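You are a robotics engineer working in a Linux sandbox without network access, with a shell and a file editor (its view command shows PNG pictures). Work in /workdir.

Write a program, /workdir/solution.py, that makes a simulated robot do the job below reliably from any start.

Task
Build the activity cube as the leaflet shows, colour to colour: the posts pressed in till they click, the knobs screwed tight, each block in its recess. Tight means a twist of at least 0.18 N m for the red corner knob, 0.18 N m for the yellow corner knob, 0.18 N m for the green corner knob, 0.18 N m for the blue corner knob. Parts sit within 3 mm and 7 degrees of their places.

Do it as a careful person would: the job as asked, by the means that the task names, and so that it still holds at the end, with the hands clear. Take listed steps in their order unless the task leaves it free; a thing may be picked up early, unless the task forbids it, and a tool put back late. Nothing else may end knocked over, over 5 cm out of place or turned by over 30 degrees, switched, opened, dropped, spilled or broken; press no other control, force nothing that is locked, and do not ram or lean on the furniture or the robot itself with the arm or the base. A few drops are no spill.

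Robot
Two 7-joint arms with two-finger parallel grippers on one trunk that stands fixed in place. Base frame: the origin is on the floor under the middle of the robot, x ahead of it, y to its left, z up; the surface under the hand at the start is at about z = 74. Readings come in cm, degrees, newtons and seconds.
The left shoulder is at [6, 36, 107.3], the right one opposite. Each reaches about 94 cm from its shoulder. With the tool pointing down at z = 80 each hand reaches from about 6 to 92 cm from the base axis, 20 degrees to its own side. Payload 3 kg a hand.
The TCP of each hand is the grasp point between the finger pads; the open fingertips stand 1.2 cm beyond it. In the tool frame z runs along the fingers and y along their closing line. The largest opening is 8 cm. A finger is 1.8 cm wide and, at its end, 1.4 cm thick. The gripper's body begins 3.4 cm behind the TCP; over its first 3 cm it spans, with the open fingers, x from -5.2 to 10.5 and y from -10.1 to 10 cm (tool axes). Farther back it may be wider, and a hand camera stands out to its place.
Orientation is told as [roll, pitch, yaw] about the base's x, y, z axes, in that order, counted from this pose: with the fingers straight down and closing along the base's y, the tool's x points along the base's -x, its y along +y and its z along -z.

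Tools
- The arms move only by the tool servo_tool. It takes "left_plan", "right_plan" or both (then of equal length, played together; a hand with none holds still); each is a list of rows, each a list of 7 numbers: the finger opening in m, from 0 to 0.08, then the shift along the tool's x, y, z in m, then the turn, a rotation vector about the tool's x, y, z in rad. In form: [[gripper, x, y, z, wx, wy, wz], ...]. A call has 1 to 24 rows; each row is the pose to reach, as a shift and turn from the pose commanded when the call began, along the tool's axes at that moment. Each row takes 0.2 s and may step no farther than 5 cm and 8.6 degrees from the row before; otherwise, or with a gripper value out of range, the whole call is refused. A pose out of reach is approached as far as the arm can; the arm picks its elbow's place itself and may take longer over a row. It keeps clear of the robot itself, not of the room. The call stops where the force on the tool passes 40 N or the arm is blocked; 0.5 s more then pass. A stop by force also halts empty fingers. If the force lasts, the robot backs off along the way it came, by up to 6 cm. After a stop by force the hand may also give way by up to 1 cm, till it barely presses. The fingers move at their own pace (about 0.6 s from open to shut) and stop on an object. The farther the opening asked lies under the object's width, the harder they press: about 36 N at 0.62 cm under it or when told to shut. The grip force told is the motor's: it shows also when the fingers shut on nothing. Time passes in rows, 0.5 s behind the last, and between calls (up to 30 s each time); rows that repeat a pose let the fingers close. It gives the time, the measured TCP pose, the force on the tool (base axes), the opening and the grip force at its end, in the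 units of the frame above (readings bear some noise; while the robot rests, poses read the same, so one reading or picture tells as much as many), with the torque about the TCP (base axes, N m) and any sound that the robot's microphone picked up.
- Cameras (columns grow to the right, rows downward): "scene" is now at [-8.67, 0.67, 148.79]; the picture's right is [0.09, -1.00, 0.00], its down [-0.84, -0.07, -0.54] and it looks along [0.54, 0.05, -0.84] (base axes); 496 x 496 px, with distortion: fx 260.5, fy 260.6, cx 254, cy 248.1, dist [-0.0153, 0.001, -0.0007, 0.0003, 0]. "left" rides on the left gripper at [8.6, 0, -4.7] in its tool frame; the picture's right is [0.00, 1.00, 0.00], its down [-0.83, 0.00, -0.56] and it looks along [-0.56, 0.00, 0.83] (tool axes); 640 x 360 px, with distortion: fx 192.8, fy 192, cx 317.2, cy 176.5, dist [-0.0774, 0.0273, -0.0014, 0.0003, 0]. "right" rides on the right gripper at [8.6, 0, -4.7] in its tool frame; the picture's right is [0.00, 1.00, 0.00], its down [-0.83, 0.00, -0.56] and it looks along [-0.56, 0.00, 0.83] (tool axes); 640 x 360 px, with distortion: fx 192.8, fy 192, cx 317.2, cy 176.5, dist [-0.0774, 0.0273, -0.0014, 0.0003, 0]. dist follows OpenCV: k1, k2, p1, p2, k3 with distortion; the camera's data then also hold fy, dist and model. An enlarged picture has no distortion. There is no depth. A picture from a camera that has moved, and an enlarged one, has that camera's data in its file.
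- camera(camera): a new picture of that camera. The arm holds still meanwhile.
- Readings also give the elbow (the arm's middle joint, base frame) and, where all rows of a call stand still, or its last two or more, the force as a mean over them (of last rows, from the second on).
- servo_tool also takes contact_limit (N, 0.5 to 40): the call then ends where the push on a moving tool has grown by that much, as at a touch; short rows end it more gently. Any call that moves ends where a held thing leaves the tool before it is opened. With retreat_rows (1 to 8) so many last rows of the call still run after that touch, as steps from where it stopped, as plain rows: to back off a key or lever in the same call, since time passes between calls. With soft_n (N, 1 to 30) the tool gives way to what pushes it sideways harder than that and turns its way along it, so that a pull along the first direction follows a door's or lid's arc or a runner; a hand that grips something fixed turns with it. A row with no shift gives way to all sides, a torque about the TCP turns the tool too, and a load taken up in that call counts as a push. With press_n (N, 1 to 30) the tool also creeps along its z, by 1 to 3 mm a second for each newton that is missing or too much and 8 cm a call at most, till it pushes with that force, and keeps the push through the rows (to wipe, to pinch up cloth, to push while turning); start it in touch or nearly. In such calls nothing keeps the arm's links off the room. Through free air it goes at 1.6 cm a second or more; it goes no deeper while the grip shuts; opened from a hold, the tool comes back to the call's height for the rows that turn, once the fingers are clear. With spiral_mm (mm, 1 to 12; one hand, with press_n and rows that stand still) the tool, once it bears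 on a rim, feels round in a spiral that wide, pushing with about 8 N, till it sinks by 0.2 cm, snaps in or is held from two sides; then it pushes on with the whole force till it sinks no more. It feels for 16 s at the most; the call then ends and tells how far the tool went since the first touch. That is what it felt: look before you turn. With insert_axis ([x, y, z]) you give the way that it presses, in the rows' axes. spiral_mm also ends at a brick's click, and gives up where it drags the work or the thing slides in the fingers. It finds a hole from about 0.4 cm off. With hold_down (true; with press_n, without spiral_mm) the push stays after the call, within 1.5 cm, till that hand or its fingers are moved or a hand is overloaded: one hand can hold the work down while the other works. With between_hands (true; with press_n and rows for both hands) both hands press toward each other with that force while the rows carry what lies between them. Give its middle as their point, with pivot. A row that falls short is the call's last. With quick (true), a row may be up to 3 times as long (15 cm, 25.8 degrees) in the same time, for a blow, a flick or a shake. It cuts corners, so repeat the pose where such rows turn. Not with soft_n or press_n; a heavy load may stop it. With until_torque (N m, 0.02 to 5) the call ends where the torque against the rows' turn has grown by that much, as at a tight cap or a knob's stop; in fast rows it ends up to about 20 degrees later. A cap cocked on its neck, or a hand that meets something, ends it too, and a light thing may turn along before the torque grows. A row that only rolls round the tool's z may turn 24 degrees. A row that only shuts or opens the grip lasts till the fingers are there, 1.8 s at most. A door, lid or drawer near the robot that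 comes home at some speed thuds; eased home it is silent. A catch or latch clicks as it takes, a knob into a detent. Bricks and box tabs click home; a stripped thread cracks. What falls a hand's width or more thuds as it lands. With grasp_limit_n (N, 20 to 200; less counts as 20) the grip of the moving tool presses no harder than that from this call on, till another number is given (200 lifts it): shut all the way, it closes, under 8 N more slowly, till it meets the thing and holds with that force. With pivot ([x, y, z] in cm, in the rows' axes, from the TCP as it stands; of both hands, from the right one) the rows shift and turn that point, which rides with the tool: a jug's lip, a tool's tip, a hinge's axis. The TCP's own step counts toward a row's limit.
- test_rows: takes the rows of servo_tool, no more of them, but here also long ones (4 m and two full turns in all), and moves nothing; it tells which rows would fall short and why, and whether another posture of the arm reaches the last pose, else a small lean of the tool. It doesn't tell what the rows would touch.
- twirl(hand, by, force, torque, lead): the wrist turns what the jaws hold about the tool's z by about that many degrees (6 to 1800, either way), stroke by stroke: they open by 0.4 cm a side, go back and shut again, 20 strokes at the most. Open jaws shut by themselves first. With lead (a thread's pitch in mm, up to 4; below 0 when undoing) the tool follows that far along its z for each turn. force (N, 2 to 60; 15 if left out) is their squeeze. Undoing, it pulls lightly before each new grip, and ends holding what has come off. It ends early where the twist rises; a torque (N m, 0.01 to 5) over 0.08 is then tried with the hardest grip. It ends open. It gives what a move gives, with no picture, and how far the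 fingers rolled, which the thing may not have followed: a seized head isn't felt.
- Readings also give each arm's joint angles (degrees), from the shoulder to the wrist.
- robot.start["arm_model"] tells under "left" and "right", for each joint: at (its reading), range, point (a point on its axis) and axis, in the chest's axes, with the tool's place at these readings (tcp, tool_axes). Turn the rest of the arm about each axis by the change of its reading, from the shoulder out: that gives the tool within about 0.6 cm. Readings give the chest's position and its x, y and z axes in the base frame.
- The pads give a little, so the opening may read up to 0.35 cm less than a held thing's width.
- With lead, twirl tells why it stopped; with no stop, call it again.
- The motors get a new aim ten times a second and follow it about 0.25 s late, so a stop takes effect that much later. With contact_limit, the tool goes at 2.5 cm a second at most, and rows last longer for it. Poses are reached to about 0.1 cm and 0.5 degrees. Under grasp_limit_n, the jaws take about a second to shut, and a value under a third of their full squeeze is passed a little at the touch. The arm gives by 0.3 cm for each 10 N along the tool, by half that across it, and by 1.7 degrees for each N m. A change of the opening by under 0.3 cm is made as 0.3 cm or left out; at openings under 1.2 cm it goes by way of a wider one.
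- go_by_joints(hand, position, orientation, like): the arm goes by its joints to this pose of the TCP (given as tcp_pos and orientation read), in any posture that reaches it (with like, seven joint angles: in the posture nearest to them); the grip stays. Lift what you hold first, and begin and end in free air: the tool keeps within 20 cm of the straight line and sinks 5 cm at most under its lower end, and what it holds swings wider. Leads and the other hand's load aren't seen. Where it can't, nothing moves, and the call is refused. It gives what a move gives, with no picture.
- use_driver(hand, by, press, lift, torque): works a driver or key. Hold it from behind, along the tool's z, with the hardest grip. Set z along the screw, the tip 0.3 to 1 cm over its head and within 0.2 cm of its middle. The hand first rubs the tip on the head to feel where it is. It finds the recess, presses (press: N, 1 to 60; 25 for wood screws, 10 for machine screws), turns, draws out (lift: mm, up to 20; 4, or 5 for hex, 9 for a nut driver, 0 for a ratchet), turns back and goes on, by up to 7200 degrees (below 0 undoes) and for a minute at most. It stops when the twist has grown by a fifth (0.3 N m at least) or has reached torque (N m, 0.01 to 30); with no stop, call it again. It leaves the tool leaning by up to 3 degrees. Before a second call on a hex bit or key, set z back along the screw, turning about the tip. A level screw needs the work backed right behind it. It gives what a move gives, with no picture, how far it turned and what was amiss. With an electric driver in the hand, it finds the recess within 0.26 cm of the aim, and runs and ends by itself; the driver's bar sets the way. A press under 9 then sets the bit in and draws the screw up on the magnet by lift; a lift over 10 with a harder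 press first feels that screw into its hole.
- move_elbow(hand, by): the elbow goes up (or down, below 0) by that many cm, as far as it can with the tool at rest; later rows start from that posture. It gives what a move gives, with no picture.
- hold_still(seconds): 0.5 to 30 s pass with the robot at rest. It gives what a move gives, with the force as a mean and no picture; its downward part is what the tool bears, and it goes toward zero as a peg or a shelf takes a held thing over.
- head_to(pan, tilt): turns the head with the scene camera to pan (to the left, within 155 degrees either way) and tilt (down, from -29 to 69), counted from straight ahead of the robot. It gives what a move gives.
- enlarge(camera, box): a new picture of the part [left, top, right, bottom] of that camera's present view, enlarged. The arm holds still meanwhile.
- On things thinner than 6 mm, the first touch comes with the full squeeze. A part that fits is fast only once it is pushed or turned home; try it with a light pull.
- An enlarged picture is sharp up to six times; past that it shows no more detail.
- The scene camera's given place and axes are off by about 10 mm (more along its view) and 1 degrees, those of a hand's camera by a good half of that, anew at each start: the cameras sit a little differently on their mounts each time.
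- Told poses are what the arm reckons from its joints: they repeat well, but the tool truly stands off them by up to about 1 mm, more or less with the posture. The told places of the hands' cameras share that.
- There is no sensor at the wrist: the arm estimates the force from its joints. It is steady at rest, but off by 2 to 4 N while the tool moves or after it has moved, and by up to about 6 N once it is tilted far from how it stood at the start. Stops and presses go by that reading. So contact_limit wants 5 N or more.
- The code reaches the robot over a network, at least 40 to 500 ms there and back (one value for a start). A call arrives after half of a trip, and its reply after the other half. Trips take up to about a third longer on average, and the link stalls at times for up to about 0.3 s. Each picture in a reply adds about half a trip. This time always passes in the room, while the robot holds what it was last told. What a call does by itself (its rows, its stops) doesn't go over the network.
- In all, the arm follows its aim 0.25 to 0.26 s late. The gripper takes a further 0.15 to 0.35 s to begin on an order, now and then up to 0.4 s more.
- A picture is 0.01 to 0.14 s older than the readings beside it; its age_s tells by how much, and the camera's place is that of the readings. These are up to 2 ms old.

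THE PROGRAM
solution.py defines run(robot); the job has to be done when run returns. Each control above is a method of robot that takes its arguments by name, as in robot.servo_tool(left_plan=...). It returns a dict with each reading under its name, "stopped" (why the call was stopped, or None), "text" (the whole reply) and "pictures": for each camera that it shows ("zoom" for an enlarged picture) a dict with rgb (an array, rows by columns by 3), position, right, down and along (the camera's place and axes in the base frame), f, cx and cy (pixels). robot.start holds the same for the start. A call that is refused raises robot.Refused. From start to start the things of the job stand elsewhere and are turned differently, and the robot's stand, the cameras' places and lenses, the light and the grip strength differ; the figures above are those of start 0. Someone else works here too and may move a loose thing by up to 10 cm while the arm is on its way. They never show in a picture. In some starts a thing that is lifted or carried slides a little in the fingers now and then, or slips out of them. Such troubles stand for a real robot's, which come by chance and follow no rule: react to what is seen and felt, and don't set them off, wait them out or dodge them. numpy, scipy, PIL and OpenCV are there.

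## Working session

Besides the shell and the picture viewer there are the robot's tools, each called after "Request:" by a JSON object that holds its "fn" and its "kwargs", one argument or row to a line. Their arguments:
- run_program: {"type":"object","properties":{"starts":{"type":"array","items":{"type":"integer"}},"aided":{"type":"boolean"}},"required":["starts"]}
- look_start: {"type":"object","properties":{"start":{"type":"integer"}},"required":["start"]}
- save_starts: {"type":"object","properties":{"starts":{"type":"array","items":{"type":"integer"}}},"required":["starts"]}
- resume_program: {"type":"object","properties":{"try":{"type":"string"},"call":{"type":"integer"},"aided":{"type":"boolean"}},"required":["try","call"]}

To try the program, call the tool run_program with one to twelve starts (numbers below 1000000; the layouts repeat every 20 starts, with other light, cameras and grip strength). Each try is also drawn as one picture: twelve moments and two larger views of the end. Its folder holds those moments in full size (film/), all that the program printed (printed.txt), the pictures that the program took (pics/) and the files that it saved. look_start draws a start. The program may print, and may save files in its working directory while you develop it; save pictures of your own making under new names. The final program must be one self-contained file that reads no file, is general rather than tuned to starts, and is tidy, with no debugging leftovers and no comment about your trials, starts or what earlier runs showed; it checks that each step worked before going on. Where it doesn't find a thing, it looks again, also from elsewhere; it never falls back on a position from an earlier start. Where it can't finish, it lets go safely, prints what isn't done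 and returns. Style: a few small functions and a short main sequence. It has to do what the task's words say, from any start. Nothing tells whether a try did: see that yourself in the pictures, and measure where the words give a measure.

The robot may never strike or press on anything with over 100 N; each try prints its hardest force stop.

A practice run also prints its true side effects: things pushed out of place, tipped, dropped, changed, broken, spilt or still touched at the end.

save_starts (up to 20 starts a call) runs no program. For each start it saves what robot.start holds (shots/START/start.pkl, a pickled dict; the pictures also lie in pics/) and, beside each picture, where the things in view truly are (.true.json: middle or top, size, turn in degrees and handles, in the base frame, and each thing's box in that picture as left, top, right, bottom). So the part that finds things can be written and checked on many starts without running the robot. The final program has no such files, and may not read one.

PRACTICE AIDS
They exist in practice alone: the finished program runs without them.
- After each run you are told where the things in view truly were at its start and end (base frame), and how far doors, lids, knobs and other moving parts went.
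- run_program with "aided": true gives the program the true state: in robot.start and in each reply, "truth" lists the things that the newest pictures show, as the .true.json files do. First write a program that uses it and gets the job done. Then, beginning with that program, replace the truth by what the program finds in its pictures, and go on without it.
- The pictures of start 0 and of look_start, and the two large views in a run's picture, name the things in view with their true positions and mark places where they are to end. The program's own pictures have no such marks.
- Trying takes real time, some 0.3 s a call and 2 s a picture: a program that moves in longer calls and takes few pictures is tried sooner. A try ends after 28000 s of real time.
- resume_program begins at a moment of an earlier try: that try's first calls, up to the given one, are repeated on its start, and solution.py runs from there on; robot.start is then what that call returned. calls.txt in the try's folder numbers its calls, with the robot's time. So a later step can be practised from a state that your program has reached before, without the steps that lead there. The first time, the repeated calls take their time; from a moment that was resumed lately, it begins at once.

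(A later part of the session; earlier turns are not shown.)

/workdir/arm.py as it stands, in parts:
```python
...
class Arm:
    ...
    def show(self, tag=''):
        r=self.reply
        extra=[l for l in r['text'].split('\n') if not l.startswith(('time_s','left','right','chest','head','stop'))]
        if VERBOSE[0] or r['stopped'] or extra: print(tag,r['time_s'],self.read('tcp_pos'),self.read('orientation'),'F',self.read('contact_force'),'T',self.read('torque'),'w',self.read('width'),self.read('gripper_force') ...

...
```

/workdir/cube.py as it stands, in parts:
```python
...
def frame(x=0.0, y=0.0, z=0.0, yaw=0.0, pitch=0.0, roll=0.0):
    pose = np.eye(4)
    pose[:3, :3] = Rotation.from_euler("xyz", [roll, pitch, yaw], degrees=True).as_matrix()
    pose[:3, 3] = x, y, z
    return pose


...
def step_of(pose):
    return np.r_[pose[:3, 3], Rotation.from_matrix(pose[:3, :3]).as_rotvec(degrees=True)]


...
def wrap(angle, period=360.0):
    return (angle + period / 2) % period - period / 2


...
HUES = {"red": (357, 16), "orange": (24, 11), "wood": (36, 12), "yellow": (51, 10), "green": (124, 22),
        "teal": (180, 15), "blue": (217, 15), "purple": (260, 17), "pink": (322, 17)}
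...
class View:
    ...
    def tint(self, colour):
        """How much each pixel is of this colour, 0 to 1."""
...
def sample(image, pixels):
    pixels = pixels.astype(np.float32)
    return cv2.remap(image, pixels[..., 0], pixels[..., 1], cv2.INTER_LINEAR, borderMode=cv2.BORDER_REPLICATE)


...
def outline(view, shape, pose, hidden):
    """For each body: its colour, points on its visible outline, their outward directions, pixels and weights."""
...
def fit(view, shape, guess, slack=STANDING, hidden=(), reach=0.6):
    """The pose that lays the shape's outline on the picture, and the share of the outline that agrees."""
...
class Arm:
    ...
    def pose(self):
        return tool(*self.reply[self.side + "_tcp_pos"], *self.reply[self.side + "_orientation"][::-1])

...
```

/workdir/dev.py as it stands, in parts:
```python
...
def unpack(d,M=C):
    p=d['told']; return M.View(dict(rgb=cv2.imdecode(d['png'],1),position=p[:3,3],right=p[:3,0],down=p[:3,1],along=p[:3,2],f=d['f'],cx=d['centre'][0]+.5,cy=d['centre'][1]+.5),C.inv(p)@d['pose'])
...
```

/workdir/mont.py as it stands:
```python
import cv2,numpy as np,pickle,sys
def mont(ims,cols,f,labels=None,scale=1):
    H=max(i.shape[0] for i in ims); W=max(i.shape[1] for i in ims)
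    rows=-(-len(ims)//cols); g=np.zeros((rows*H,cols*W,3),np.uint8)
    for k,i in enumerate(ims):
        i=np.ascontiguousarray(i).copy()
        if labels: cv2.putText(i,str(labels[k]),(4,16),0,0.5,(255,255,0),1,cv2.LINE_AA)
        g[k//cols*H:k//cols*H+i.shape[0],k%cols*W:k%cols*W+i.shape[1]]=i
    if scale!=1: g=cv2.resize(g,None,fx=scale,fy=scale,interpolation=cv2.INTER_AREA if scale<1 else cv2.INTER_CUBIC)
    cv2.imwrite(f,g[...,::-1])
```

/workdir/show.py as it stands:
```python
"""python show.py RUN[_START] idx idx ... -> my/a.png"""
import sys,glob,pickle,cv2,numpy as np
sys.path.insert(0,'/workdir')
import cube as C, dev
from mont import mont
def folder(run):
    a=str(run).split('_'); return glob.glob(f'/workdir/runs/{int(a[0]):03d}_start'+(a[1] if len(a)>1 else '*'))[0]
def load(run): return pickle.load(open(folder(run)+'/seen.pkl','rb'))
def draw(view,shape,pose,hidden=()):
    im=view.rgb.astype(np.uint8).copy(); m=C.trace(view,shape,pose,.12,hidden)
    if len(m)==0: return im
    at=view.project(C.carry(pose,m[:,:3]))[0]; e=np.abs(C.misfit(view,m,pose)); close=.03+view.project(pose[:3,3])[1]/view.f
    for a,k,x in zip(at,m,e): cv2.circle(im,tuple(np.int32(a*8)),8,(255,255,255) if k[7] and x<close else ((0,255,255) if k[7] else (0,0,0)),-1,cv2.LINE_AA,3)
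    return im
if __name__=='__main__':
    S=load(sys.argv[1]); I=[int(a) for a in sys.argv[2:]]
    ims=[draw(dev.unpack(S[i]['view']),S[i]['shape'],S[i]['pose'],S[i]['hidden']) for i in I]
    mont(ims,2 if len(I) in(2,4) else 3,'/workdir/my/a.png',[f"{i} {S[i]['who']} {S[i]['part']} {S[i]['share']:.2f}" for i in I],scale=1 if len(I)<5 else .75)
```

```bash
cd /workdir; echo == 0; awk '$1>1450 && $1<1495' runs/020_start0/log.txt | grep -v survey | cut -c1-200; echo; awk '$1>950 && $1<985' runs/020_start0/log.txt | cut -c1-200 | grep -E 'fit|!'; echo == 6;  awk '$1>1020 && $1<1055' runs/020_start6/log.txt | cut -c1-200 | grep -E 'fit|!'; awk '$1>465 && $1<500' runs/020_start6/log.txt | grep -v survey | cut -c1-260
```

```text
== 0
1451   r servo  [37.3, 13.64, 87.67] [0.4, -0.1, 34.0] F [-0.7, 0.3, -1.8] w 4.1  
1452   r servo  [37.32, 13.63, 92.71] [0.4, -0.1, 34.0] F [-0.1, 1.0, -2.4] w 4.1  
1454   r servo  [37.31, 13.63, 93.62] [0.4, -0.1, 34.0] F [0.4, -0.4, -1.8] w 4.1  
1454   fit track 183 [44.04  6.88 73.98  0.2 ] d [-0.37  0.04 -0.02  0.    0.    0.43] 0.92
1454   fit check 184 [ 36.94  13.43  86.35 -16.06] d [ 0.12  0.02  0.45 -0.33 -0.22  5.74] 0.44
1454   fit check 185 [36.57 13.12 86.6  21.89] d [-0.28 -0.03  0.71  0.18 -1.08 -0.3 ] 0.38
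1454   fit check 186 [36.57 13.12 86.6  21.89] d [-0.28 -0.03  0.71  0.18 -1.08 -0.3 ] 0.38
1454 =  check red knob (array([ -0.28,  -0.23,   0.45,  -0.37,  -0.16, -16.26]), 0.43636363636363634)
1454 =  yellow block call 490
1455   r servo  [37.29, 13.65, 100.02] [0.4, -0.1, 34.0] F [0.3, -0.4, -2.1] w 4.1  
1460   r servo  [42.03, -45.05, 105.0] [0.0, 0.0, -0.1] F [-0.5, -0.6, -2.2] w 4.1  
1462 . r go_by {'position': [42, -45, 105], 'orientation': [0, 0, 0], 'like': [-14, -30, 0, 152, 0, 58, -14]} [41.99, -45.01, 105.01] [0.0, -0.1, 0.1] F [1.4, 1.1, -0.4] w 4.1  
1465   l servo  [32.71, 25.29, 91.95] [-0.1, 0.2, -63.7] F [-0.3, 1.8, -0.4] w 4.48  
1466   l servo  [32.78, 25.26, 86.01] [0.1, 0.0, -63.4] F [0.4, 1.3, -0.4] w 4.48  
1466   fit inspect 193 [ 32.93  24.84  74.4  -61.71] d [-0.11  0.05  0.    0.    0.    1.75] 1.0
1467   l servo  [32.94, 24.88, 85.99] [0.1, 0.0, -61.5] F [-0.9, 2.2, 0.1] w 4.48  
1469   l servo  [32.91, 24.86, 80.91] [-0.1, 0.0, -61.7] F [-0.1, 0.5, 0.4] w 4.48  
1469   fit pick 194 [ 32.93  24.81  74.4  -61.7 ] d [ 0.03 -0.01  0.    0.    0.    0.01] 1.0
1470   l servo  [32.89, 24.84, 80.8] [-0.1, 0.0, -61.7] F [0.2, 0.7, 0.2] w 4.48  
1471   l servo  [32.85, 24.86, 80.72] [-0.1, 0.0, -61.7] F [0.4, 0.5, -0.2] w 4.48  
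1472   l servo  [32.86, 24.85, 80.73] [-0.1, 0.0, -61.7] F [0.2, 0.4, -0.2] w 4.48  
1472   l servo  [32.85, 24.85, 80.73] [-0.1, 0.0, -61.7] F [0.3, 0.4, 0.0] w 4.48  
1472 !! setback: the place is out of reach
1474   l servo  [32.87, 24.86, 80.67] [-0.2, 0.0, -61.7] F [-0.6, 1.2, 0.1] w 5.89  
1474 =  yellow block call 506
1475   l servo  [32.98, 24.85, 80.73] [-0.1, 0.0, -61.7] F [-1.4, 0.6, 0.0] w 5.89  
1476   l servo  [32.98, 25.04, 80.92] [-0.1, 0.0, -61.2] F [-0.5, 1.0, -0.4] w 5.89  
1480 . l go_by {'position': [42, 45, 105], 'orientation': [0, 0, 0], 'like': [14, -30, 0, 152, 0, 58, 14]} [42.0, 45.04, 105.01] [-0.1, -0.2, -0.1] F [-0.8, -0.7, -0.8] w 5.89  
1483   l servo  [32.68, 25.25, 91.94] [0.0, 0.1, -62.9] F [-0.2, 0.8, 1.0] w 4.48  
1485   l servo  [32.75, 25.35, 86.02] [-0.1, 0.1, -62.8] F [-0.1, -0.1, 0.3] w 4.48  
1485   fit inspect 201 [ 32.93  24.83  74.4  -61.61] d [-0.11  0.06  0.    0.    0.    1.41] 0.99
1486   l servo  [32.91, 24.84, 86.05] [-0.1, 0.1, -61.8] F [0.2, 1.1, 0.3] w 4.48  
1487   l servo  [32.96, 24.84, 80.9] [-0.1, -0.1, -61.7] F [-0.1, 0.9, -0.6] w 4.48  
1487   fit pick 202 [ 32.93  24.83  74.4  -61.68] d [ 0.    0.01  0.    0.    0.   -0.07] 1.0
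1489   l servo  [32.97, 24.81, 80.72] [-0.1, -0.2, -61.7] F [0.3, 1.4, 0.3] w 4.48  
1490   l servo  [32.96, 24.81, 80.73] [0.0, -0.1, -61.7] F [0.2, 1.0, 0.3] w 4.48  
1490 . l servo {'contact_limit': 10} [32.96, 24.81, 80.73] [0.0, -0.1, -61.7] F [0.1, 1.2, 0.1] w 4.48  
1490 !! setback: the fingers met something beside it
1492   l servo  [32.96, 24.81, 80.73] [0.0, -0.1, -61.7] F [0.5, 1.0, -0.1] w 5.89  
1492 =  yellow block call 521
1493   l servo  [32.96, 24.82, 80.82] [0.0, -0.1, -61.7] F [-0.3, 0.4, -0.6] w 5.89  
1494   l servo  [33.07, 25.0, 81.01] [0.0, -0.2, -61.2] F [0.3, 0.7, -0.8] w 5.89  

 952   fit track 147 [44.42  6.87 73.98 -0.31] d [-0.02 -0.06 -0.02  0.    0.   -0.53] 0.91
 952   fit check 148 [50.48 -0.02 86.41 22.37] d [-0.3   0.06  0.51  0.12 -1.23  0.68] 0.29
 952   fit check 149 [50.51 -0.22 86.47  2.48] d [-0.27  0.15  0.57 -2.11 -1.39  2.79] 0.38
 952   fit check 150 [50.51 -0.22 86.47  2.48] d [-0.27  0.15  0.57 -2.11 -1.39  2.79] 0.38
 959   fit survey 151 [ 33.73 -35.49  74.4    1.06] d [-0.07  0.11  0.    0.    0.    1.06] 1.0
 959   fit survey 152 [ 39.8  -0.4  74.4 -22.5] d [0. 0. 0. 0. 0. 0.] 0.0
 959   fit survey 153 [39.8 -0.4 74.4 -7.5] d [ 0.  0.  0.  0.  0. -0.] 0.0
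 959   fit survey 154 [ 33.4  25.8  74.4 -37.5] d [ 0.  0.  0.  0.  0. -0.] 0.0
 959   fit survey 155 [39.8 -0.4 74.4 -7.5] d [ 0.  0.  0.  0.  0. -0.] 0.0
 959   fit survey 156 [ 39.8  -0.4  74.4 -22.5] d [ 0. -0.  0.  0.  0.  0.] 0.0
 964   fit inspect 157 [ 34.36 -34.07  74.4   79.51] d [ 0.04 -0.02  0.    0.    0.   10.95] 0.72
 966   fit pick 158 [ 34.36 -34.07  74.4   79.51] d [0. 0. 0. 0. 0. 0.] 0.0
 966 !! setback: it is no longer where it was
 975   fit survey 159 [ 35.88 -33.22  74.4  -35.05] d [0.07 0.03 0.   0.   0.   2.45] 1.0
 975   fit survey 160 [39.8 -0.4 74.4 -7.5] d [ 0.  0.  0.  0.  0. -0.] 0.0
 975   fit survey 161 [39.8 -0.4 74.4 -7.5] d [ 0.  0.  0.  0.  0. -0.] 0.0
 975   fit survey 162 [ 33.4  25.6  74.4 -22.5] d [0. 0. 0. 0. 0. 0.] 0.0
 975   fit survey 163 [ 39.8  -0.4  74.4 -22.5] d [0. 0. 0. 0. 0. 0.] 0.0
 975   fit survey 164 [33.4 25.6 74.4 15. ] d [-0.  0.  0.  0.  0.  0.] 0.0
 980   fit inspect 165 [ 36.44 -31.89  74.4   88.91] d [-0.08  0.02  0.    0.    0.   11.46] 0.95
 983   fit pick 166 [ 36.42 -31.93  74.4   90.4 ] d [-0.04  0.02  0.    0.    0.    1.49] 0.75
== 6
1024   fit track 155 [59.53  0.53 73.97  5.74] d [-0.02 -0.04 -0.03  0.    0.   -0.33] 0.92
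1024   fit check 156 [66.36 -5.79 86.2  30.33] d [-0.21  0.06  0.32  0.15 -0.08  2.59] 0.31
1024   fit check 157 [66.31 -5.98 86.47 26.26] d [-0.24  0.1   0.59 -2.15 -0.27 -1.47] 0.44
1024   fit check 158 [66.31 -5.98 86.47 26.26] d [-0.24  0.1   0.59 -2.15 -0.27 -1.47] 0.44
1031   fit survey 159 [58.  -8.  74.4  0. ] d [0. 0. 0. 0. 0. 0.] 0.0
1031   fit survey 160 [ 48.3  -41.52  74.4  -39.4 ] d [-0.13  0.    0.    0.    0.   -1.9 ] 1.0
1031   fit survey 161 [54.6 -7.6 74.4  0. ] d [0. 0. 0. 0. 0. 0.] 0.0
1031   fit survey 162 [54.6 -7.6 74.4 -7.5] d [ 0. -0.  0.  0.  0. -0.] 0.0
1031   fit survey 163 [ 63.8  -7.8  74.4 -22.5] d [-0.  0.  0.  0.  0.  0.] 0.0
1031   fit survey 164 [48.8 19.  74.4 15. ] d [0. 0. 0. 0. 0. 0.] 0.0
1036   fit inspect 165 [ 48.5  -41.2   74.4   90.35] d [-0.08  0.01  0.    0.    0.   -5.24] 0.83
1039   fit pick 166 [ 48.5  -41.2   74.4   90.35] d [ 0.  0.  0.  0.  0. -0.] 0.0
1039 !! setback: it is no longer where it was
1048   fit survey 167 [58.  -8.  74.4  0. ] d [0. 0. 0. 0. 0. 0.] 0.0
1048   fit survey 168 [ 52.75 -39.04  74.4    3.59] d [-0.05  0.16  0.    0.    0.    3.59] 0.86
1048   fit survey 169 [54.6 -7.6 74.4  0. ] d [0. 0. 0. 0. 0. 0.] 0.0
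1048   fit survey 170 [54.6 -7.6 74.4 -7.5] d [ 0. -0.  0.  0.  0. -0.] 0.0
1048   fit survey 171 [ 63.8  -7.8  74.4 -22.5] d [-0.  0.  0.  0.  0.  0.] 0.0
1048   fit survey 172 [ 48.8  19.   74.4 -15. ] d [ 0.  0.  0.  0.  0. -0.] 0.0
1053   fit inspect 173 [ 52.85 -38.64  74.4   93.42] d [-0.    0.1   0.    0.    0.   -0.17] 0.75
 466   r servo  [60.84, -24.9, 84.44] [-0.1, -0.2, 89.9] F [-0.3, 0.2, 0.8] w 2.3  
 467   r servo  [60.94, -24.89, 84.34] [-0.1, -0.2, 89.9] F [0.2, 0.9, 1.8] w 2.3  
 469   r servo  [60.82, -24.89, 84.44] [-0.1, -0.2, 89.9] F [1.2, 1.5, 1.6] w 2.3  
 471 . r servo {'contact_limit': 10} [60.91, -24.86, 81.91] [-0.1, -0.2, 89.9] F [1.1, -0.8, 1.1] w 2.3  
 473   r servo  [60.9, -24.85, 81.92] [-0.1, 0.3, 89.9] F [0.9, -0.2, 0.3] w 0.59  
 475   r servo  [60.83, -24.88, 84.87] [-0.1, 0.3, 89.9] F [-0.3, 1.4, -0.5] w 0.59  
 476 ! r servo  [60.89, -24.93, 94.58] [-0.1, 0.3, 89.9] F [-1.0, 0.7, 2.1] w 0.0 stopped in row 4 (right hand): the held thing left the tool 
 476 !! setback: it slipped out of the fingers
 478   r servo  [60.89, -24.92, 94.61] [-0.1, 0.3, 89.9] F [-1.8, -0.2, 1.7] w 1.4  
 478 =  orange panel call 309
 479   r servo  [60.88, -24.93, 100.0] [-0.2, 0.3, 89.9] F [1.2, -1.1, -1.5] w 1.4  
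 483   r servo  [41.98, -45.04, 104.99] [-0.1, 0.1, 0.0] F [2.1, -0.9, 1.3] w 1.4  
 484 . r go_by {'position': [42, -45, 105], 'orientation': [0, 0, 0], 'like': [-14, -30, 0, 152, 0, 58, -14]} [41.98, -45.07, 104.98] [0.0, 0.1, 0.0] F [1.6, -0.6, 1.0] w 1.4  
 488   r servo  [54.06, -25.12, 92.02] [-0.1, 0.1, 89.9] F [-0.4, -1.0, 1.5] w 2.18  
 489   r servo  [53.95, -25.26, 89.96] [-0.2, 0.1, 89.6] F [0.0, -0.1, 1.7] w 2.18  
 489   fit inspect 113 [ 60.83 -24.85  74.4    0.  ] d [0.03 0.01 0.   0.   0.   0.28] 0.77
 491   r servo  [60.88, -24.84, 89.9] [0.4, -0.4, 89.7] F [-0.6, -0.8, 1.5] w 2.18  
 492   r servo  [60.81, -24.84, 84.91] [-0.2, 0.1, 90.2] F [0.9, -0.2, 2.2] w 2.18  
 492   fit pick 114 [ 60.87 -24.85  74.4    0.04] d [ 0.04 -0.    0.    0.    0.    0.04] 0.74
 494   r servo  [60.81, -24.83, 84.43] [-0.2, 0.1, 90.2] F [0.3, -0.1, 2.0] w 2.18  
 495   r servo  [60.89, -24.82, 84.36] [-0.2, 0.1, 90.2] F [-0.4, -0.6, 1.2] w 2.18  
 497 . r servo {'contact_limit': 10} [60.9, -24.94, 81.84] [-0.2, 0.1, 90.2] F [-0.1, -0.2, 2.0] w 2.18  
 499   r servo  [60.9, -24.94, 81.85] [-0.2, 0.1, 90.2] F [-0.3, -0.2, 2.0] w 0.59  
```

```bash
cd /workdir; grep -E 'fit in_hand' runs/020_start[0467]/log.txt | awk '{gsub(/\[/,"");gsub(/\]/,""); if ($9>0.25||$9<-0.25||$7>0.2||$7<-0.2||$11>1.5||$11<-1.5||$13<0.7) print}' | cut -c1-150; grep -c spiral runs/020_start*/log.txt; grep 'fit in_hand' runs/020_start3/log.txt; python show.py 20_3 23 25 27 21
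```

```text
runs/020_start0/log.txt: 549   fit in_hand 132  d  0.01  0.03  0.49 -0.02 -1.1  -0.06 0.87
runs/020_start0/log.txt: 762   fit in_hand 146  d  0.    0.02  0.07 -0.01 -1.65 -0.04 0.9
runs/020_start0/log.txt: 999   fit in_hand 168  d  0.01  0.02  0.34 -0.02 -1.26 -0.03 0.87
runs/020_start0/log.txt:1214   fit in_hand 182  d -0.    0.03  0.39 -0.02 -1.32 -0.06 0.9
runs/020_start4/log.txt: 554   fit in_hand 132  d  0.01  0.05  0.02  0.02 -2.08 -0.03 0.88
runs/020_start4/log.txt: 773   fit in_hand 146  d  0.    0.04  0.03 -0.02 -1.92 -0.04 0.85
runs/020_start4/log.txt: 992   fit in_hand 160  d  0.01  0.04  0.27 -0.03 -1.44 -0.04 0.92
runs/020_start4/log.txt:1277   fit in_hand 174  d  0.    0.04 -0.   -0.05 -1.34  0.01 0.94
runs/020_start4/log.txt:1553   fit in_hand 196  d -0.    0.03  0.2  -0.03 -0.5   0.02 0.98
runs/020_start4/log.txt:1599   fit in_hand 208  d -0.    0.02  0.    0.06 -0.32  0.   0.97
runs/020_start4/log.txt:1641   fit in_hand 220  d -0.    0.02  0.7  -0.02  0.91  0.06 0.97
runs/020_start4/log.txt:1681   fit in_hand 232  d  0.02  0.03  0.02 -0.02  0.21  0.   1.0
runs/020_start4/log.txt:1689   fit in_hand 234  d  0.04  0.   -0.02 -0.   -0.37  0.   0.99
runs/020_start6/log.txt: 610   fit in_hand 140  d  0.01 -0.05  0.06 -0.02 -3.27  0.01 0.98
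runs/020_start6/log.txt: 839   fit in_hand 154  d  0.   -0.05  0.02  0.   -2.41  0.06 0.79
runs/020_start6/log.txt:1070   fit in_hand 176  d  0.01 -0.05  0.03  0.03 -3.27  0.02 0.88
runs/020_start6/log.txt:1287   fit in_hand 190  d  0.   -0.05  0.04 -0.   -3.34  0.01 0.98
runs/020_start6/log.txt:1506   fit in_hand 204  d -0.   -0.12  0.    0.04 -0.1  -0.01 0.87
runs/020_start6/log.txt:1516   fit in_hand 206  d -0.   -0.   -0.    0.01 -0.02 -0.01 0.87
runs/020_start6/log.txt:1571   fit in_hand 218  d -0.05 -0.15  0.2   0.04  1.36 -0.   0.89
runs/020_start6/log.txt:1582   fit in_hand 220  d -0.13  0.01  0.05  0.05  1.21  0.   0.94
runs/020_start6/log.txt:1629   fit in_hand 232  d  0.   -0.12  0.05  0.07  0.33 -0.05 0.99
runs/020_start6/log.txt:1637   fit in_hand 234  d  0.02 -0.   -0.01  0.01  0.   -0.01 0.99
runs/020_start6/log.txt:1679   fit in_hand 246  d  0.02 -0.11  0.03  0.12  0.81 -0.   0.92
runs/020_start6/log.txt:1691   fit in_hand 248  d  0.04  0.   -0.02  0.11 -0.12 -0.   0.94
runs/020_start7/log.txt: 619   fit in_hand 134  d -0.    0.07 -0.02  0.   -2.1  -0.02 0.88
runs/020_start7/log.txt: 833   fit in_hand 148  d -0.01  0.07 -0.03 -0.   -1.82 -0.02 0.86
runs/020_start7/log.txt:1095   fit in_hand 162  d -0.01  0.08 -0.04 -0.01 -1.76 -0.02 0.98
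runs/020_start7/log.txt:1306   fit in_hand 176  d -0.01  0.08 -0.06  0.02 -1.75 -0.02 0.92
runs/020_start7/log.txt:1517   fit in_hand 190  d -0.01  0.09  0.01 -0.15 -0.18  0.04 0.85
runs/020_start7/log.txt:1527   fit in_hand 192  d -0.02 -0.    0.01 -0.1   0.24  0.03 0.88
runs/020_start7/log.txt:1572   fit in_hand 204  d -0.    0.09 -0.03 -0.06 -0.51  0.1  0.98
runs/020_start7/log.txt:1613   fit in_hand 216  d -0.01  0.09  0.01 -0.06  0.21  0.09 1.0
runs/020_start7/log.txt:1656   fit in_hand 228  d  0.01  0.09 -0.   -0.    0.52 -0.   1.0
runs/020_start0/log.txt:0
runs/020_start1/log.txt:0
runs/020_start3/log.txt:3
runs/020_start4/log.txt:0
runs/020_start5/log.txt:0
runs/020_start6/log.txt:4
runs/020_start7/log.txt:2
runs/020_start8/log.txt:0
 125   fit in_hand 23  d [ 0.   -0.06  0.81 -0.16  1.44 -0.09] 0.86
 135   fit in_hand 25  d [ 0.7   0.    0.06  0.12 -3.32 -0.06] 0.88
 165   fit in_hand 27  d [-0.01 -0.08  0.02  0.63  0.65  0.03] 0.74
 193   fit in_hand 29  d [0.02 0.03 0.03 0.76 0.98 0.08] 0.77
```

View /workdir/my/a.png

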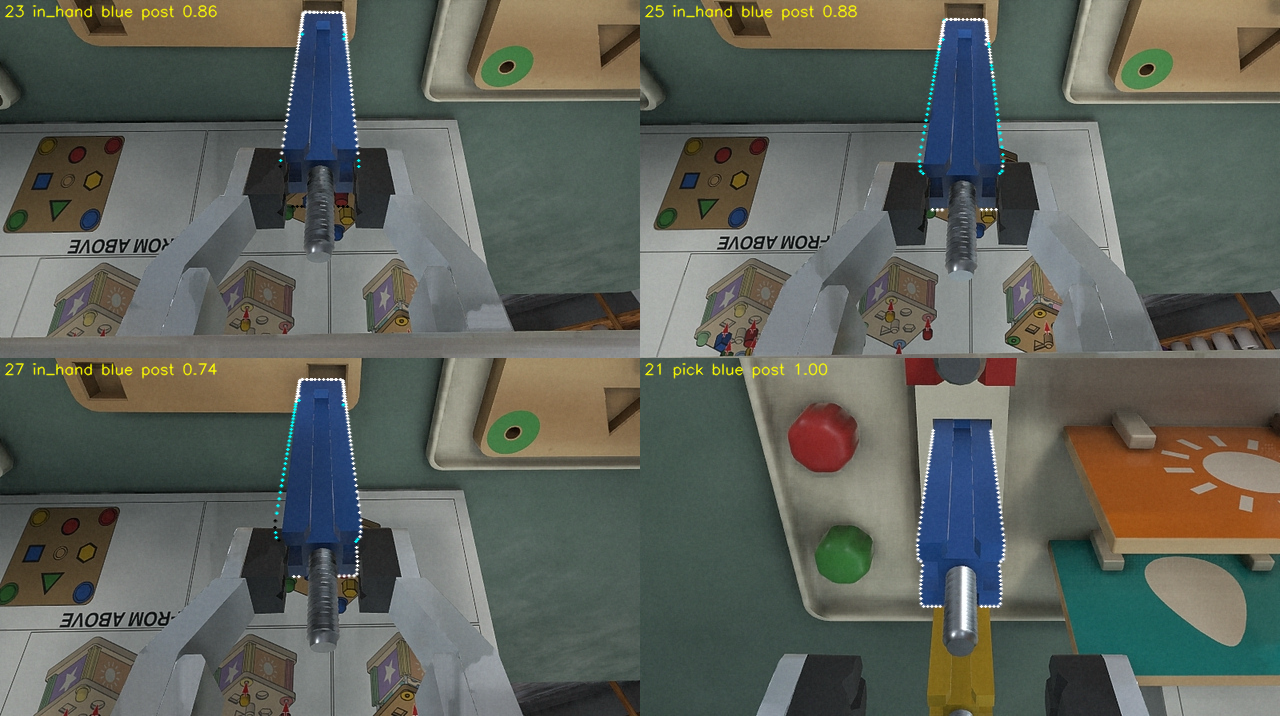

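```bash
cd /workdir; for r in 4 6 7; do grep -E 'calib left' runs/020_start$r/log.txt; grep -E '(placed|check) .* block|spiral' runs/020_start$r/log.txt | grep -v 'fit check' | sed 's/stopped in row 4 (left hand): it sank and bears again, or is held from two sides//; s/{.*}//' | cut -c1-190; done; awk '$1>1490 && $1<1530' runs/020_start6/log.txt | cut -c1-150
```

```text
  79 =  calib left [ 0.35 -0.02 -1.08 -0.63 -0.49  0.73] [58.87 -2.75 74.    0.    0.    0.01]
1563 =  placed yellow block [-0.03  0.05  0.01  0.02 -0.2  -0.12] held [-0.    0.03  0.2  -0.03 -0.5   0.02]
1568 =  check yellow block (array([ 0.08, -0.07, -0.11, -0.03, -0.63, -0.42]), 0.9910714285714286)
1606 =  placed green block [-0.02  0.03  0.01  0.22  0.04  0.09] held [-0.    0.02  0.    0.06 -0.32  0.  ]
1611 =  check green block (array([ 0.03, -0.02,  0.03, -0.1 ,  0.09, -0.02]), 0.9586776859504132)
1647 =  placed blue block [ 0.01  0.09 -0.01  0.12 -0.09 -0.04] held [-0.    0.02  0.7  -0.02  0.91  0.06]
1652 =  check blue block (array([ 0.12, -0.06, -0.09,  0.02, -0.76, -0.13]), 0.9928571428571429)
1698 =  placed red block [ 0.01  0.02 -0.01 -0.08 -0.07 -0.13] held [ 0.06  0.03  0.   -0.02 -0.17  0.  ]
1703 =  check red block (array([-0.07,  0.07,  0.1 , -0.05, -0.03,  0.23]), 0.9494949494949495)
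  81 =  calib left [-0.45 -0.31  0.61 -0.25 -0.34  0.05] [59.63  0.45 74.    0.    0.    5.97]
1530 ! l servo  [58.85, 5.35, 87.71] [0.0, 0.1, -116.3] F [1.3, -0.6, 1.5] w 2.81  ['the left tool went since the first touch: [-0.06, 0.12, -0.77]']
1530 =  placed yellow block [-0.04 -0.16 -0.04 -0.04 -0.12 -0.55] held [-0.   -0.13  0.    0.04 -0.12 -0.02]
1534 =  check yellow block (array([-0.03,  0.04,  0.01, -0.07, -0.02,  0.05]), 0.9915254237288136)
1594 ! l servo  [63.43, 0.59, 88.07] [0.0, -3.0, -26.2] F [1.7, 1.9, 1.5] w 3.04  ['the left tool went since the first touch: [-0.17, 0.2, -0.74]']
1594 =  placed green block [-0.05 -0.24  0.13  0.44 -0.09 -0.15] held [-0.17 -0.14  0.25  0.09  2.56 -0.  ]
1598 =  check green block (array([-0.1 ,  0.12, -0.14,  0.45, -0.34,  0.07]), 0.8521739130434782)
1646 ! l servo  [59.62, -4.71, 87.73] [-0.1, 0.0, -85.9] F [1.3, -1.8, 1.6] w 2.61  ['the left tool went since the first touch: [-0.21, 0.02, -0.75]']
1646 =  placed blue block [ 0.   -0.21 -0.03 -0.18  0.33  0.22] held [ 0.02 -0.12  0.05  0.08  0.33 -0.06]
1650 =  check blue block (array([ 0.12,  0.01, -0.07, -0.03, -0.53,  0.16]), 1.0)
1702 ! l servo  [54.33, 0.14, 87.75] [0.0, -0.5, 3.8] F [1.4, -0.4, 2.5] w 2.89  ['the left tool went since the first touch: [-0.08, 0.09, -0.62]']
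1702 =  placed red block [-0.1   0.03 -0.01 -0.23  0.3  -0.21] held [ 0.06 -0.11  0.01  0.23  0.7  -0.01]
1707 =  check red block (array([-0.12, -0.01,  0.04,  0.07, -0.05, -1.  ]), 0.900990099009901)
  83 =  calib left [-0.25  0.6   0.26 -0.14 -0.47  0.53] [60.61  3.33 74.    0.    0.   24.29]
 203 ! r servo  [69.62, -0.09, 83.98] [-0.3, 1.4, 24.1] F [3.7, -3.6, 7.6] w 2.21  ['the right tool went since the first touch: [-0.17, -0.06, -0.07]']
1538 ! l servo  [58.55, 8.15, 87.73] [-0.4, -0.1, -95.6] F [1.5, -0.7, 0.3] w 2.82  ['the left tool went since the first touch: [0.07, 0.03, -0.67]']
1538 =  placed yellow block [-0.03  0.14 -0.01 -0.15  0.06  0.23] held [-0.03  0.09  0.02 -0.25  0.06  0.07]
1542 =  check yellow block (array([-0.02, -0.05,  0.02,  0.4 ,  0.08,  0.38]), 1.0)
1579 =  placed green block [-0.02  0.03  0.03  0.31 -0.14 -0.04] held [-0.    0.09 -0.03 -0.06 -0.51  0.1 ]
1584 =  check green block (array([ 0.01, -0.  ,  0.04, -0.06, -0.06, -0.08]), 0.7459016393442623)
1620 =  placed blue block [ 0.    0.11  0.05 -0.03  0.01 -0.16] held [-0.01  0.09  0.01 -0.06  0.21  0.09]
1625 =  check blue block (array([-0.02, -0.03,  0.01,  0.19,  0.04, -0.56]), 1.0)
1663 =  placed red block [ 0.03  0.01  0.06 -0.2   0.02  0.21] held [ 0.01  0.09 -0.   -0.    0.52 -0.  ]
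1668 =  check red block (array([ 0.04,  0.03,  0.02,  0.14,  0.01, -0.27]), 0.8865979381443299)
1492   l servo  [47.86, 18.33, 79.54] [0.1, 0.1, -118.8] F [1.2, -1.4, 0.0] w 4.45  
1493   l servo  [47.85, 18.34, 79.53] [0.1, 0.1, -118.8] F [1.2, -1.4, 0.1] w 4.45  
1494   l servo  [47.76, 18.35, 79.43] [0.1, 0.1, -118.8] F [1.1, -0.9, 1.8] w 4.45  
1496   l servo  [47.85, 18.24, 79.52] [0.1, 0.1, -118.8] F [1.6, 0.1, 0.0] w 4.45  
1498 . l servo {'contact_limit': 10} [47.84, 18.25, 77.02] [0.1, 0.1, -118.8] F [1.6, 0.3, 0.5] w 4.45  
1500   l servo  [47.84, 18.25, 77.01] [0.1, 0.1, -118.8] F [1.8, 0.2, 0.6] w 2.81  
1502   l servo  [47.84, 18.24, 80.01] [0.1, 0.1, -118.8] F [1.5, -1.7, -2.1] w 2.81  
1503   l servo  [47.87, 18.3, 92.6] [0.0, 0.1, -118.8] F [1.2, -1.1, 0.5] w 2.81  
1505   l servo  [58.61, 5.27, 92.69] [0.2, 0.2, -116.3] F [0.6, -0.9, 2.9] w 2.81  
1506   l servo  [58.75, 5.38, 90.93] [-0.2, -0.1, -115.8] F [1.0, -1.8, 1.4] w 2.81  
1506   fit track 203 [59.26  0.34 74.01  4.27] d [ 0.17 -0.1   0.01  0.    0.    0.1 ] 0.94
1506   fit in_hand 204  d [-0.   -0.12  0.    0.04 -0.1  -0.01] 0.87
1508   l servo  [58.98, 5.29, 88.95] [0.2, 0.2, -115.3] F [0.4, -0.8, 1.4] w 2.81  
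1510   l servo  [58.97, 5.21, 88.96] [0.2, 0.2, -115.3] F [1.2, 0.3, 1.6] w 2.81  
1513 . l servo {'contact_limit': 8} [59.01, 5.21, 88.55] [0.2, 0.2, -115.3] F [2.8, -0.6, 0.3] w 2.81 stopped in row 11 (left hand): TOUCH 
1514   l servo  [58.91, 5.2, 91.01] [0.2, 0.2, -115.3] F [2.0, -1.9, -0.1] w 2.81  
1516   l servo  [59.03, 5.24, 91.08] [0.2, 0.2, -115.8] F [0.2, -1.3, -0.9] w 2.81  
1516   fit track 205 [59.25  0.35 74.01  4.26] d [-0.01  0.01  0.01  0.    0.   -0.01] 0.96
1516   fit in_hand 206  d [-0.   -0.   -0.    0.01 -0.02 -0.01] 0.87
1518   l servo  [58.94, 5.22, 88.93] [-0.2, -0.1, -115.8] F [0.5, -0.1, 0.8] w 2.81  
1519   l servo  [59.02, 5.31, 88.94] [-0.2, -0.1, -115.8] F [0.6, -0.4, 0.8] w 2.81  
1520   l servo  [59.05, 5.24, 88.93] [-0.2, -0.1, -115.8] F [2.2, -0.9, -1.4] w 2.81  
1522   l servo  [58.96, 5.22, 89.03] [-0.2, -0.1, -115.8] F [2.2, 0.7, 0.7] w 2.81  
1524 . l servo {'contact_limit': 8} [58.92, 5.24, 88.49] [-0.3, -0.1, -115.8] F [2.9, 0.3, -0.3] w 2.81 stopped in row 11 (left hand): TOUCH 
```

```bash
cd /workdir; grep 'fit survey' runs/020_start5/log.txt | tail -6;  grep 'fit survey' runs/020_start8/log.txt | tail -6; python - <<'E'
import show,dev,numpy as np,cube as C,cv2
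from mont import mont
ims=[]
for r in ('20_5','20_8'):
    S=show.load(r)
    vs={id(e['view']):e['view'] for e in S[-6:]}
    for v in vs.values():
        v=dev.unpack(v)
        if v.pose[1,2]<0.0 or True:
            ims.append(v.rgb.astype(np.uint8)); ims.append(cv2.cvtColor((np.clip(v.tint('pink')*2,0,1)*255).astype(np.uint8),cv2.COLOR_GRAY2RGB))
mont(ims[:8],4,'my/a.png',['']*8,scale=.7)
E
```

```text
 333   fit survey 80 [ 54.93 -10.49  74.4    0.46] d [-0.07 -0.09  0.    0.    0.    0.46] 0.35
 333   fit survey 81 [ 54.94 -10.51  74.4    0.46] d [-0.44  0.16  0.    0.    0.   -8.54] 0.38
 333   fit survey 82 [ 54.94 -10.51  74.4    0.46] d [-0.44  0.16  0.    0.    0.   -8.54] 0.38
 333   fit survey 83 [ 57.06 -10.91  74.4  -15.04] d [  0.26   0.49   0.     0.     0.   -15.04] 0.11
 333   fit survey 84 [ 55.32 -14.56  74.4   57.26] d [ 0.09  0.36  0.    0.    0.   -5.74] 0.1
 333   fit survey 85 [ 54.93 -10.49  74.4    0.46] d [-0.07 -0.09  0.    0.    0.    0.46] 0.35
 272   fit survey 80 [ 58.57 -13.79  74.4    1.47] d [-0.39  0.27  0.    0.    0.   -7.53] 0.27
 272   fit survey 81 [ 58.54 -13.91  74.4    4.76] d [0.34 0.09 0.   0.   0.   4.76] 0.33
 272   fit survey 82 [ 58.59 -13.78  74.4    1.16] d [ -0.73   0.42   0.     0.     0.   -13.84] 0.3
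 272   fit survey 83 [ 57.21 -10.48  74.4  -73.5 ] d [-0.08 -0.59  0.    0.    0.    1.5 ] 0.09
 272   fit survey 84 [ 56.04 -10.4   74.4  -72.93] d [-0.13  0.29  0.    0.    0.    2.07] 0.09
 272   fit survey 85 [ 58.41 -10.37  74.4  -76.01] d [0.1  0.6  0.   0.   0.   1.99] 0.08
```

View /workdir/my/a.png

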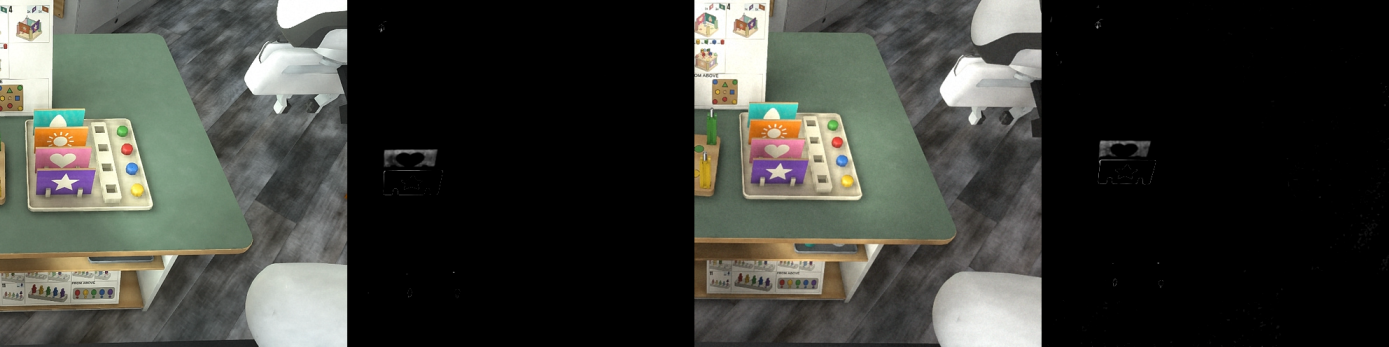

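```bash
cd /workdir; cat > my/hues.py <<'E'
import sys,glob; sys.path.insert(0,'/workdir')
import show,dev,numpy as np,cube as C,cv2,collections,pickle
H=collections.defaultdict(list)
for d in sorted(glob.glob('runs/0[12]*')):
    try: S=pickle.load(open(d+'/seen.pkl','rb'))
    except Exception: continue
    done=set()
    for e in S:
        if not e['part'] or e['who'] not in('survey','inspect','in_hand'): continue
        if e['share']<(0.3 if 'panel' in e['part'] else 0.7): continue
        key=(e['who'],e['part'])
        if key in done: continue
        done.add(key)
        v=dev.unpack(e['view'])
        for col,pts,nrm,at,w in C.outline(v,e['shape'],e['pose'],e['hidden']):
            hsv=C.sample(v.hsv,(at-3*nrm)[:,None])[:,0]
            h=np.median(C.wrap(hsv[:,0]-C.HUES[col][0]))
            if abs(h)<40: H[(col,'head' if e['who']=='survey' else 'hand')].append((h+C.HUES[col][0],np.median(hsv[:,1]),np.median(hsv[:,2])))
for k in sorted(H):
    a=np.array(H[k]); print(k,len(a),C.HUES[k[0]],'hue',np.percentile(a[:,0],[0,5,50,95,100]).round(),'sat',np.percentile(a[:,1],[0,5,50,95]),'val',np.percentile(a[:,2],[5,50,95]))
E
python my/hues.py
for f in runs/019_start[23] runs/020_start[045678]; do echo $f; awk '/=  (blue|green|yellow|red) post/{p=1} /=  pink/{p=0} p&&/fit in_hand/{ih=$0} p&&/=  placed/{pl=1} p&&pl&&/fit track/{sub(/.*d \[/,"",ih); t=$0; sub(/.*d \[/,"",t); print "   inhand",substr(ih,1,12),"track moved",substr(t,1,12); pl=0}' $f/log.txt; done
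```

```text
('blue', 'hand') 140 (217, 15) hue [211. 216. 219. 221. 223.] sat [0.11 0.32 0.58 0.67] val [0.37 0.53 0.74]
('blue', 'head') 33 (217, 15) hue [208. 211. 218. 221. 222.] sat [0.21 0.24 0.59 0.68] val [0.4  0.6  0.91]
('green', 'hand') 131 (124, 22) hue [ 98. 102. 111. 128. 139.] sat [0.1  0.23 0.47 0.57] val [0.32 0.48 0.77]
('green', 'head') 52 (124, 22) hue [107. 108. 116. 136. 161.] sat [0.07 0.12 0.46 0.53] val [0.41 0.56 0.7 ]
('orange', 'hand') 8 (24, 11) hue [26. 26. 28. 29. 29.] sat [0.61 0.62 0.67 0.71] val [0.69 0.85 0.93]
('orange', 'head') 8 (24, 11) hue [26. 26. 28. 30. 30.] sat [0.67 0.69 0.77 0.79] val [0.77 0.82 0.95]
('pink', 'hand') 9 (322, 17) hue [330. 331. 339. 342. 343.] sat [0.33 0.34 0.37 0.41] val [0.56 0.71 0.92]
('pink', 'head') 11 (322, 17) hue [325. 328. 336. 343. 344.] sat [0.37 0.38 0.41 0.45] val [0.63 0.74 0.88]
('purple', 'hand') 8 (260, 17) hue [260. 260. 262. 269. 269.] sat [0.36 0.37 0.45 0.49] val [0.51 0.6  0.75]
('purple', 'head') 8 (260, 17) hue [259. 260. 265. 268. 268.] sat [0.44 0.45 0.51 0.53] val [0.53 0.58 0.7 ]
('red', 'hand') 133 (357, 16) hue [338. 351. 364. 369. 382.] sat [0.12 0.19 0.63 0.74] val [0.33 0.57 0.74]
('red', 'head') 40 (357, 16) hue [346. 351. 363. 365. 366.] sat [0.05 0.21 0.64 0.71] val [0.45 0.63 0.75]
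('teal', 'hand') 8 (180, 15) hue [169. 170. 173. 178. 178.] sat [0.36 0.36 0.45 0.51] val [0.44 0.54 0.67]
('teal', 'head') 5 (180, 15) hue [171. 171. 173. 177. 177.] sat [0.6  0.6  0.61 0.66] val [0.51 0.56 0.62]
('wood', 'hand') 140 (36, 12) hue [32. 32. 36. 40. 43.] sat [0.24 0.27 0.35 0.44] val [0.43 0.57 0.91]
('wood', 'head') 41 (36, 12) hue [ 6.  9. 31. 39. 64.] sat [0.2  0.27 0.37 0.51] val [0.56 0.74 0.89]
('yellow', 'hand') 133 (51, 10) hue [40. 43. 46. 48. 49.] sat [0.16 0.37 0.72 0.81] val [0.39 0.68 0.86]
('yellow', 'head') 33 (51, 10) hue [39. 41. 45. 51. 52.] sat [0.28 0.35 0.73 0.78] val [0.46 0.73 0.89]
runs/019_start2
   inhand  0.1  -0.03  track moved  0.03  0.01 
   inhand -0.04 -0.03  track moved -0.   -0.   
   inhand  0.01 -0.03  track moved -0.02 -0.02 
   inhand -0.   -0.03  track moved -0.02  0.02 
runs/019_start3
   inhand  0.01 -0.09  track moved  0.03  0.08 
   inhand  0.02 -0.09  track moved -0.    0.01 
   inhand  0.01 -0.09  track moved  0.   -0.03 
   inhand  0.04 -0.09  track moved  0.02  0.07 
runs/020_start0
   inhand -0.    0.03  track moved -0.01  0.02 
   inhand -0.    0.03  track moved -0.    0.01 
   inhand  0.    0.03  track moved -0.03  0.01 
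   inhand  0.    0.03  track moved -0.02  0.03 
runs/020_start4
   inhand  0.    0.04  track moved  0.04  0.07 
   inhand -0.    0.04  track moved 0.03 0.01 0.
   inhand  0.    0.04  track moved  0.03 -0.05 
   inhand  0.01  0.04  track moved -0.01 -0.   
runs/020_start5
   inhand -0.    0.03  track moved -0.01 -0.02 
   inhand  0.01  0.03  track moved  0.08 -0.02 
   inhand -0.    0.02  track moved -0.01  0.04 
   inhand  0.01  0.03  track moved -0.02  0.02 
runs/020_start6
   inhand  0.01 -0.05  track moved 0.02 0.   0.
   inhand -0.   -0.04  track moved  0.07 -0.01 
   inhand -0.   -0.04  track moved -0.04 -0.04 
   inhand -0.01  0.    track moved -0.01 -0.02 
runs/020_start7
   inhand -0.    0.06  track moved -0.04  0.01 
   inhand -0.01  0.    track moved -0.01  0.06 
   inhand -0.01  0.07  track moved  0.03 -0.03 
   inhand -0.    0.01  track moved -0.02  0.   
runs/020_start8
   inhand  0.   -0.05  track moved  0.02  0.08 
   inhand  0.   -0.06  track moved 0.02 0.01 0.
   inhand -0.   -0.05  track moved -0.01  0.02 
   inhand -0.   -0.05  track moved  0.01  0.03 
```

```bash
cd /workdir; python - <<'E'
import show,dev,numpy as np,cube as C
for r in ('20_6','20_7'):
  S=show.load(r)
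  for i,e in enumerate(S):
    if e['who']=='track' and ('block' in e['part'] or e['part']=='lid'):
        v=dev.unpack(e['view']); cam=v.pose
        yaw=np.degrees(np.arctan2(-cam[0,0],cam[1,0]))
        p6,s6=C.fit(v,e['shape'],e['pose'],(1,1,1,2,2,5),e['hidden'],.2)
        print(r,i,e['part'],'cam',cam[:3,3].round(1),round(yaw),C.step_of(e['pose'])[[0,1,2,5]],round(e['share'],2),'free',C.step_of(C.inv(e['pose']@C.frame(z=11.9))@p6@C.frame(z=11.9)))
E
```

```text
20_6 119 lid cam [51.2 -0.9 96.6] 6 [59.65  0.45 74.04  6.1 ] 0.91 free [ 0.01  0.    0.02 -0.02  0.13 -0.01]
20_6 129 lid cam [51.4 -0.9 97.5] 6 [59.67  0.41 73.99  6.03] 0.92 free [ 0.    0.01 -0.   -0.11  0.05 -0.01]
20_6 203 yellow block cam [62.2 13.  95. ] -116 [59.26  0.34 74.01  4.27] 0.94 free [-0.01  0.   -0.    0.02 -0.09  0.01]
20_6 205 yellow block cam [62.4 12.9 95.2] -116 [59.25  0.35 74.01  4.26] 0.96 free [-0.   -0.    0.   -0.02  0.02 -0.01]
20_6 207 yellow block cam [62.3 13.  97.7] -116 [59.31  0.34 74.    3.92] 0.96 free [-0.    0.   -0.    0.07 -0.03  0.01]
20_6 217 green block cam [56.   3.4 95.1] -26 [59.35  0.36 73.98  3.99] 0.92 free [ 0.02  0.01 -0.01 -0.12  0.17 -0.11]
20_6 219 green block cam [56.   3.6 95.1] -26 [59.35  0.35 73.97  3.95] 0.94 free [ 0.02  0.01 -0.01 -0.13  0.13 -0.1 ]
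20_6 221 green block cam [55.5  3.9 97.7] -26 [59.34  0.34 73.98  3.99] 0.9 free [ 0.01  0.   -0.    0.02  0.12 -0.03]
20_6 231 blue block cam [58.7  3.7 95. ] -86 [59.35  0.34 73.98  3.93] 0.88 free [ 0.05  0.02 -0.01 -0.19  0.29 -0.27]
20_6 233 blue block cam [58.9  3.7 95.1] -86 [59.35  0.35 74.    3.94] 0.88 free [-0.01  0.   -0.01 -0.11 -0.04  0.05]
20_6 235 blue block cam [58.7  3.6 97.8] -86 [59.35  0.35 73.99  4.02] 0.86 free [ 0.01 -0.01  0.01  0.15  0.13 -0.08]
20_6 245 red block cam [46.1 -1.1 95.2] 4 [59.35  0.37 73.98  3.99] 0.87 free [-0.   -0.    0.02  0.02 -0.19 -0.  ]
20_6 247 red block cam [46.  -1.1 95.1] 4 [59.36  0.35 73.98  4.01] 0.87 free [-0.   -0.    0.03  0.04 -0.24  0.01]
20_6 249 red block cam [45.9 -1.  97.7] 4 [59.35  0.37 73.99  4.06] 0.86 free [ 0.    0.    0.   -0.01 -0.01 -0.  ]
20_7 113 lid cam [53.6 -0.1 97.5] 24 [60.69  3.37 74.02 24.27] 0.89 free [ 0.02  0.01  0.02 -0.03  0.15 -0.03]
20_7 123 lid cam [53.4 -0.1 98.2] 23 [60.71  3.34 73.99 24.04] 0.97 free [ 0.    0.01 -0.01 -0.11  0.12 -0.01]
20_7 189 yellow block cam [59.  16.1 95.9] -97 [60.53  3.53 73.99 24.04] 0.9 free [ 0.   -0.   -0.   -0.06  0.    0.01]
20_7 191 yellow block cam [58.9 16.1 95.9] -97 [60.53  3.51 74.   24.1 ] 0.9 free [-0.   -0.    0.   -0.08  0.04 -0.02]
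20_7 193 yellow block cam [59.  16.2 98.6] -96 [60.54  3.52 73.98 24.16] 0.93 free [-0.01  0.01  0.    0.11 -0.27  0.08]
20_7 203 green block cam [56.6  5.5 95.9] -7 [60.57  3.51 73.98 24.24] 0.91 free [ 0.02  0.01 -0.01 -0.27  0.03 -0.08]
20_7 205 green block cam [56.7  5.4 98.1] -6 [60.58  3.54 73.97 24.23] 0.92 free [ 0.    0.   -0.01 -0.1  -0.01 -0.01]
20_7 215 blue block cam [59.   6.2 95.7] -66 [60.56  3.52 73.96 24.08] 0.89 free [-0.03 -0.    0.    0.04 -0.23  0.17]
20_7 217 blue block cam [59.   6.1 98. ] -67 [60.56  3.5  73.98 24.12] 0.93 free [-0.02 -0.01  0.    0.16 -0.32  0.14]
20_7 227 red block cam [48.   1.  95.9] 1 [60.59  3.5  73.94 24.19] 0.9 free [ 0.    0.   -0.   -0.11 -0.03 -0.04]
20_7 229 red block cam [48.  1. 98.] 1 [60.57  3.51 73.96 24.2 ] 0.91 free [ 0.    0.   -0.   -0.1   0.05 -0.04]
```

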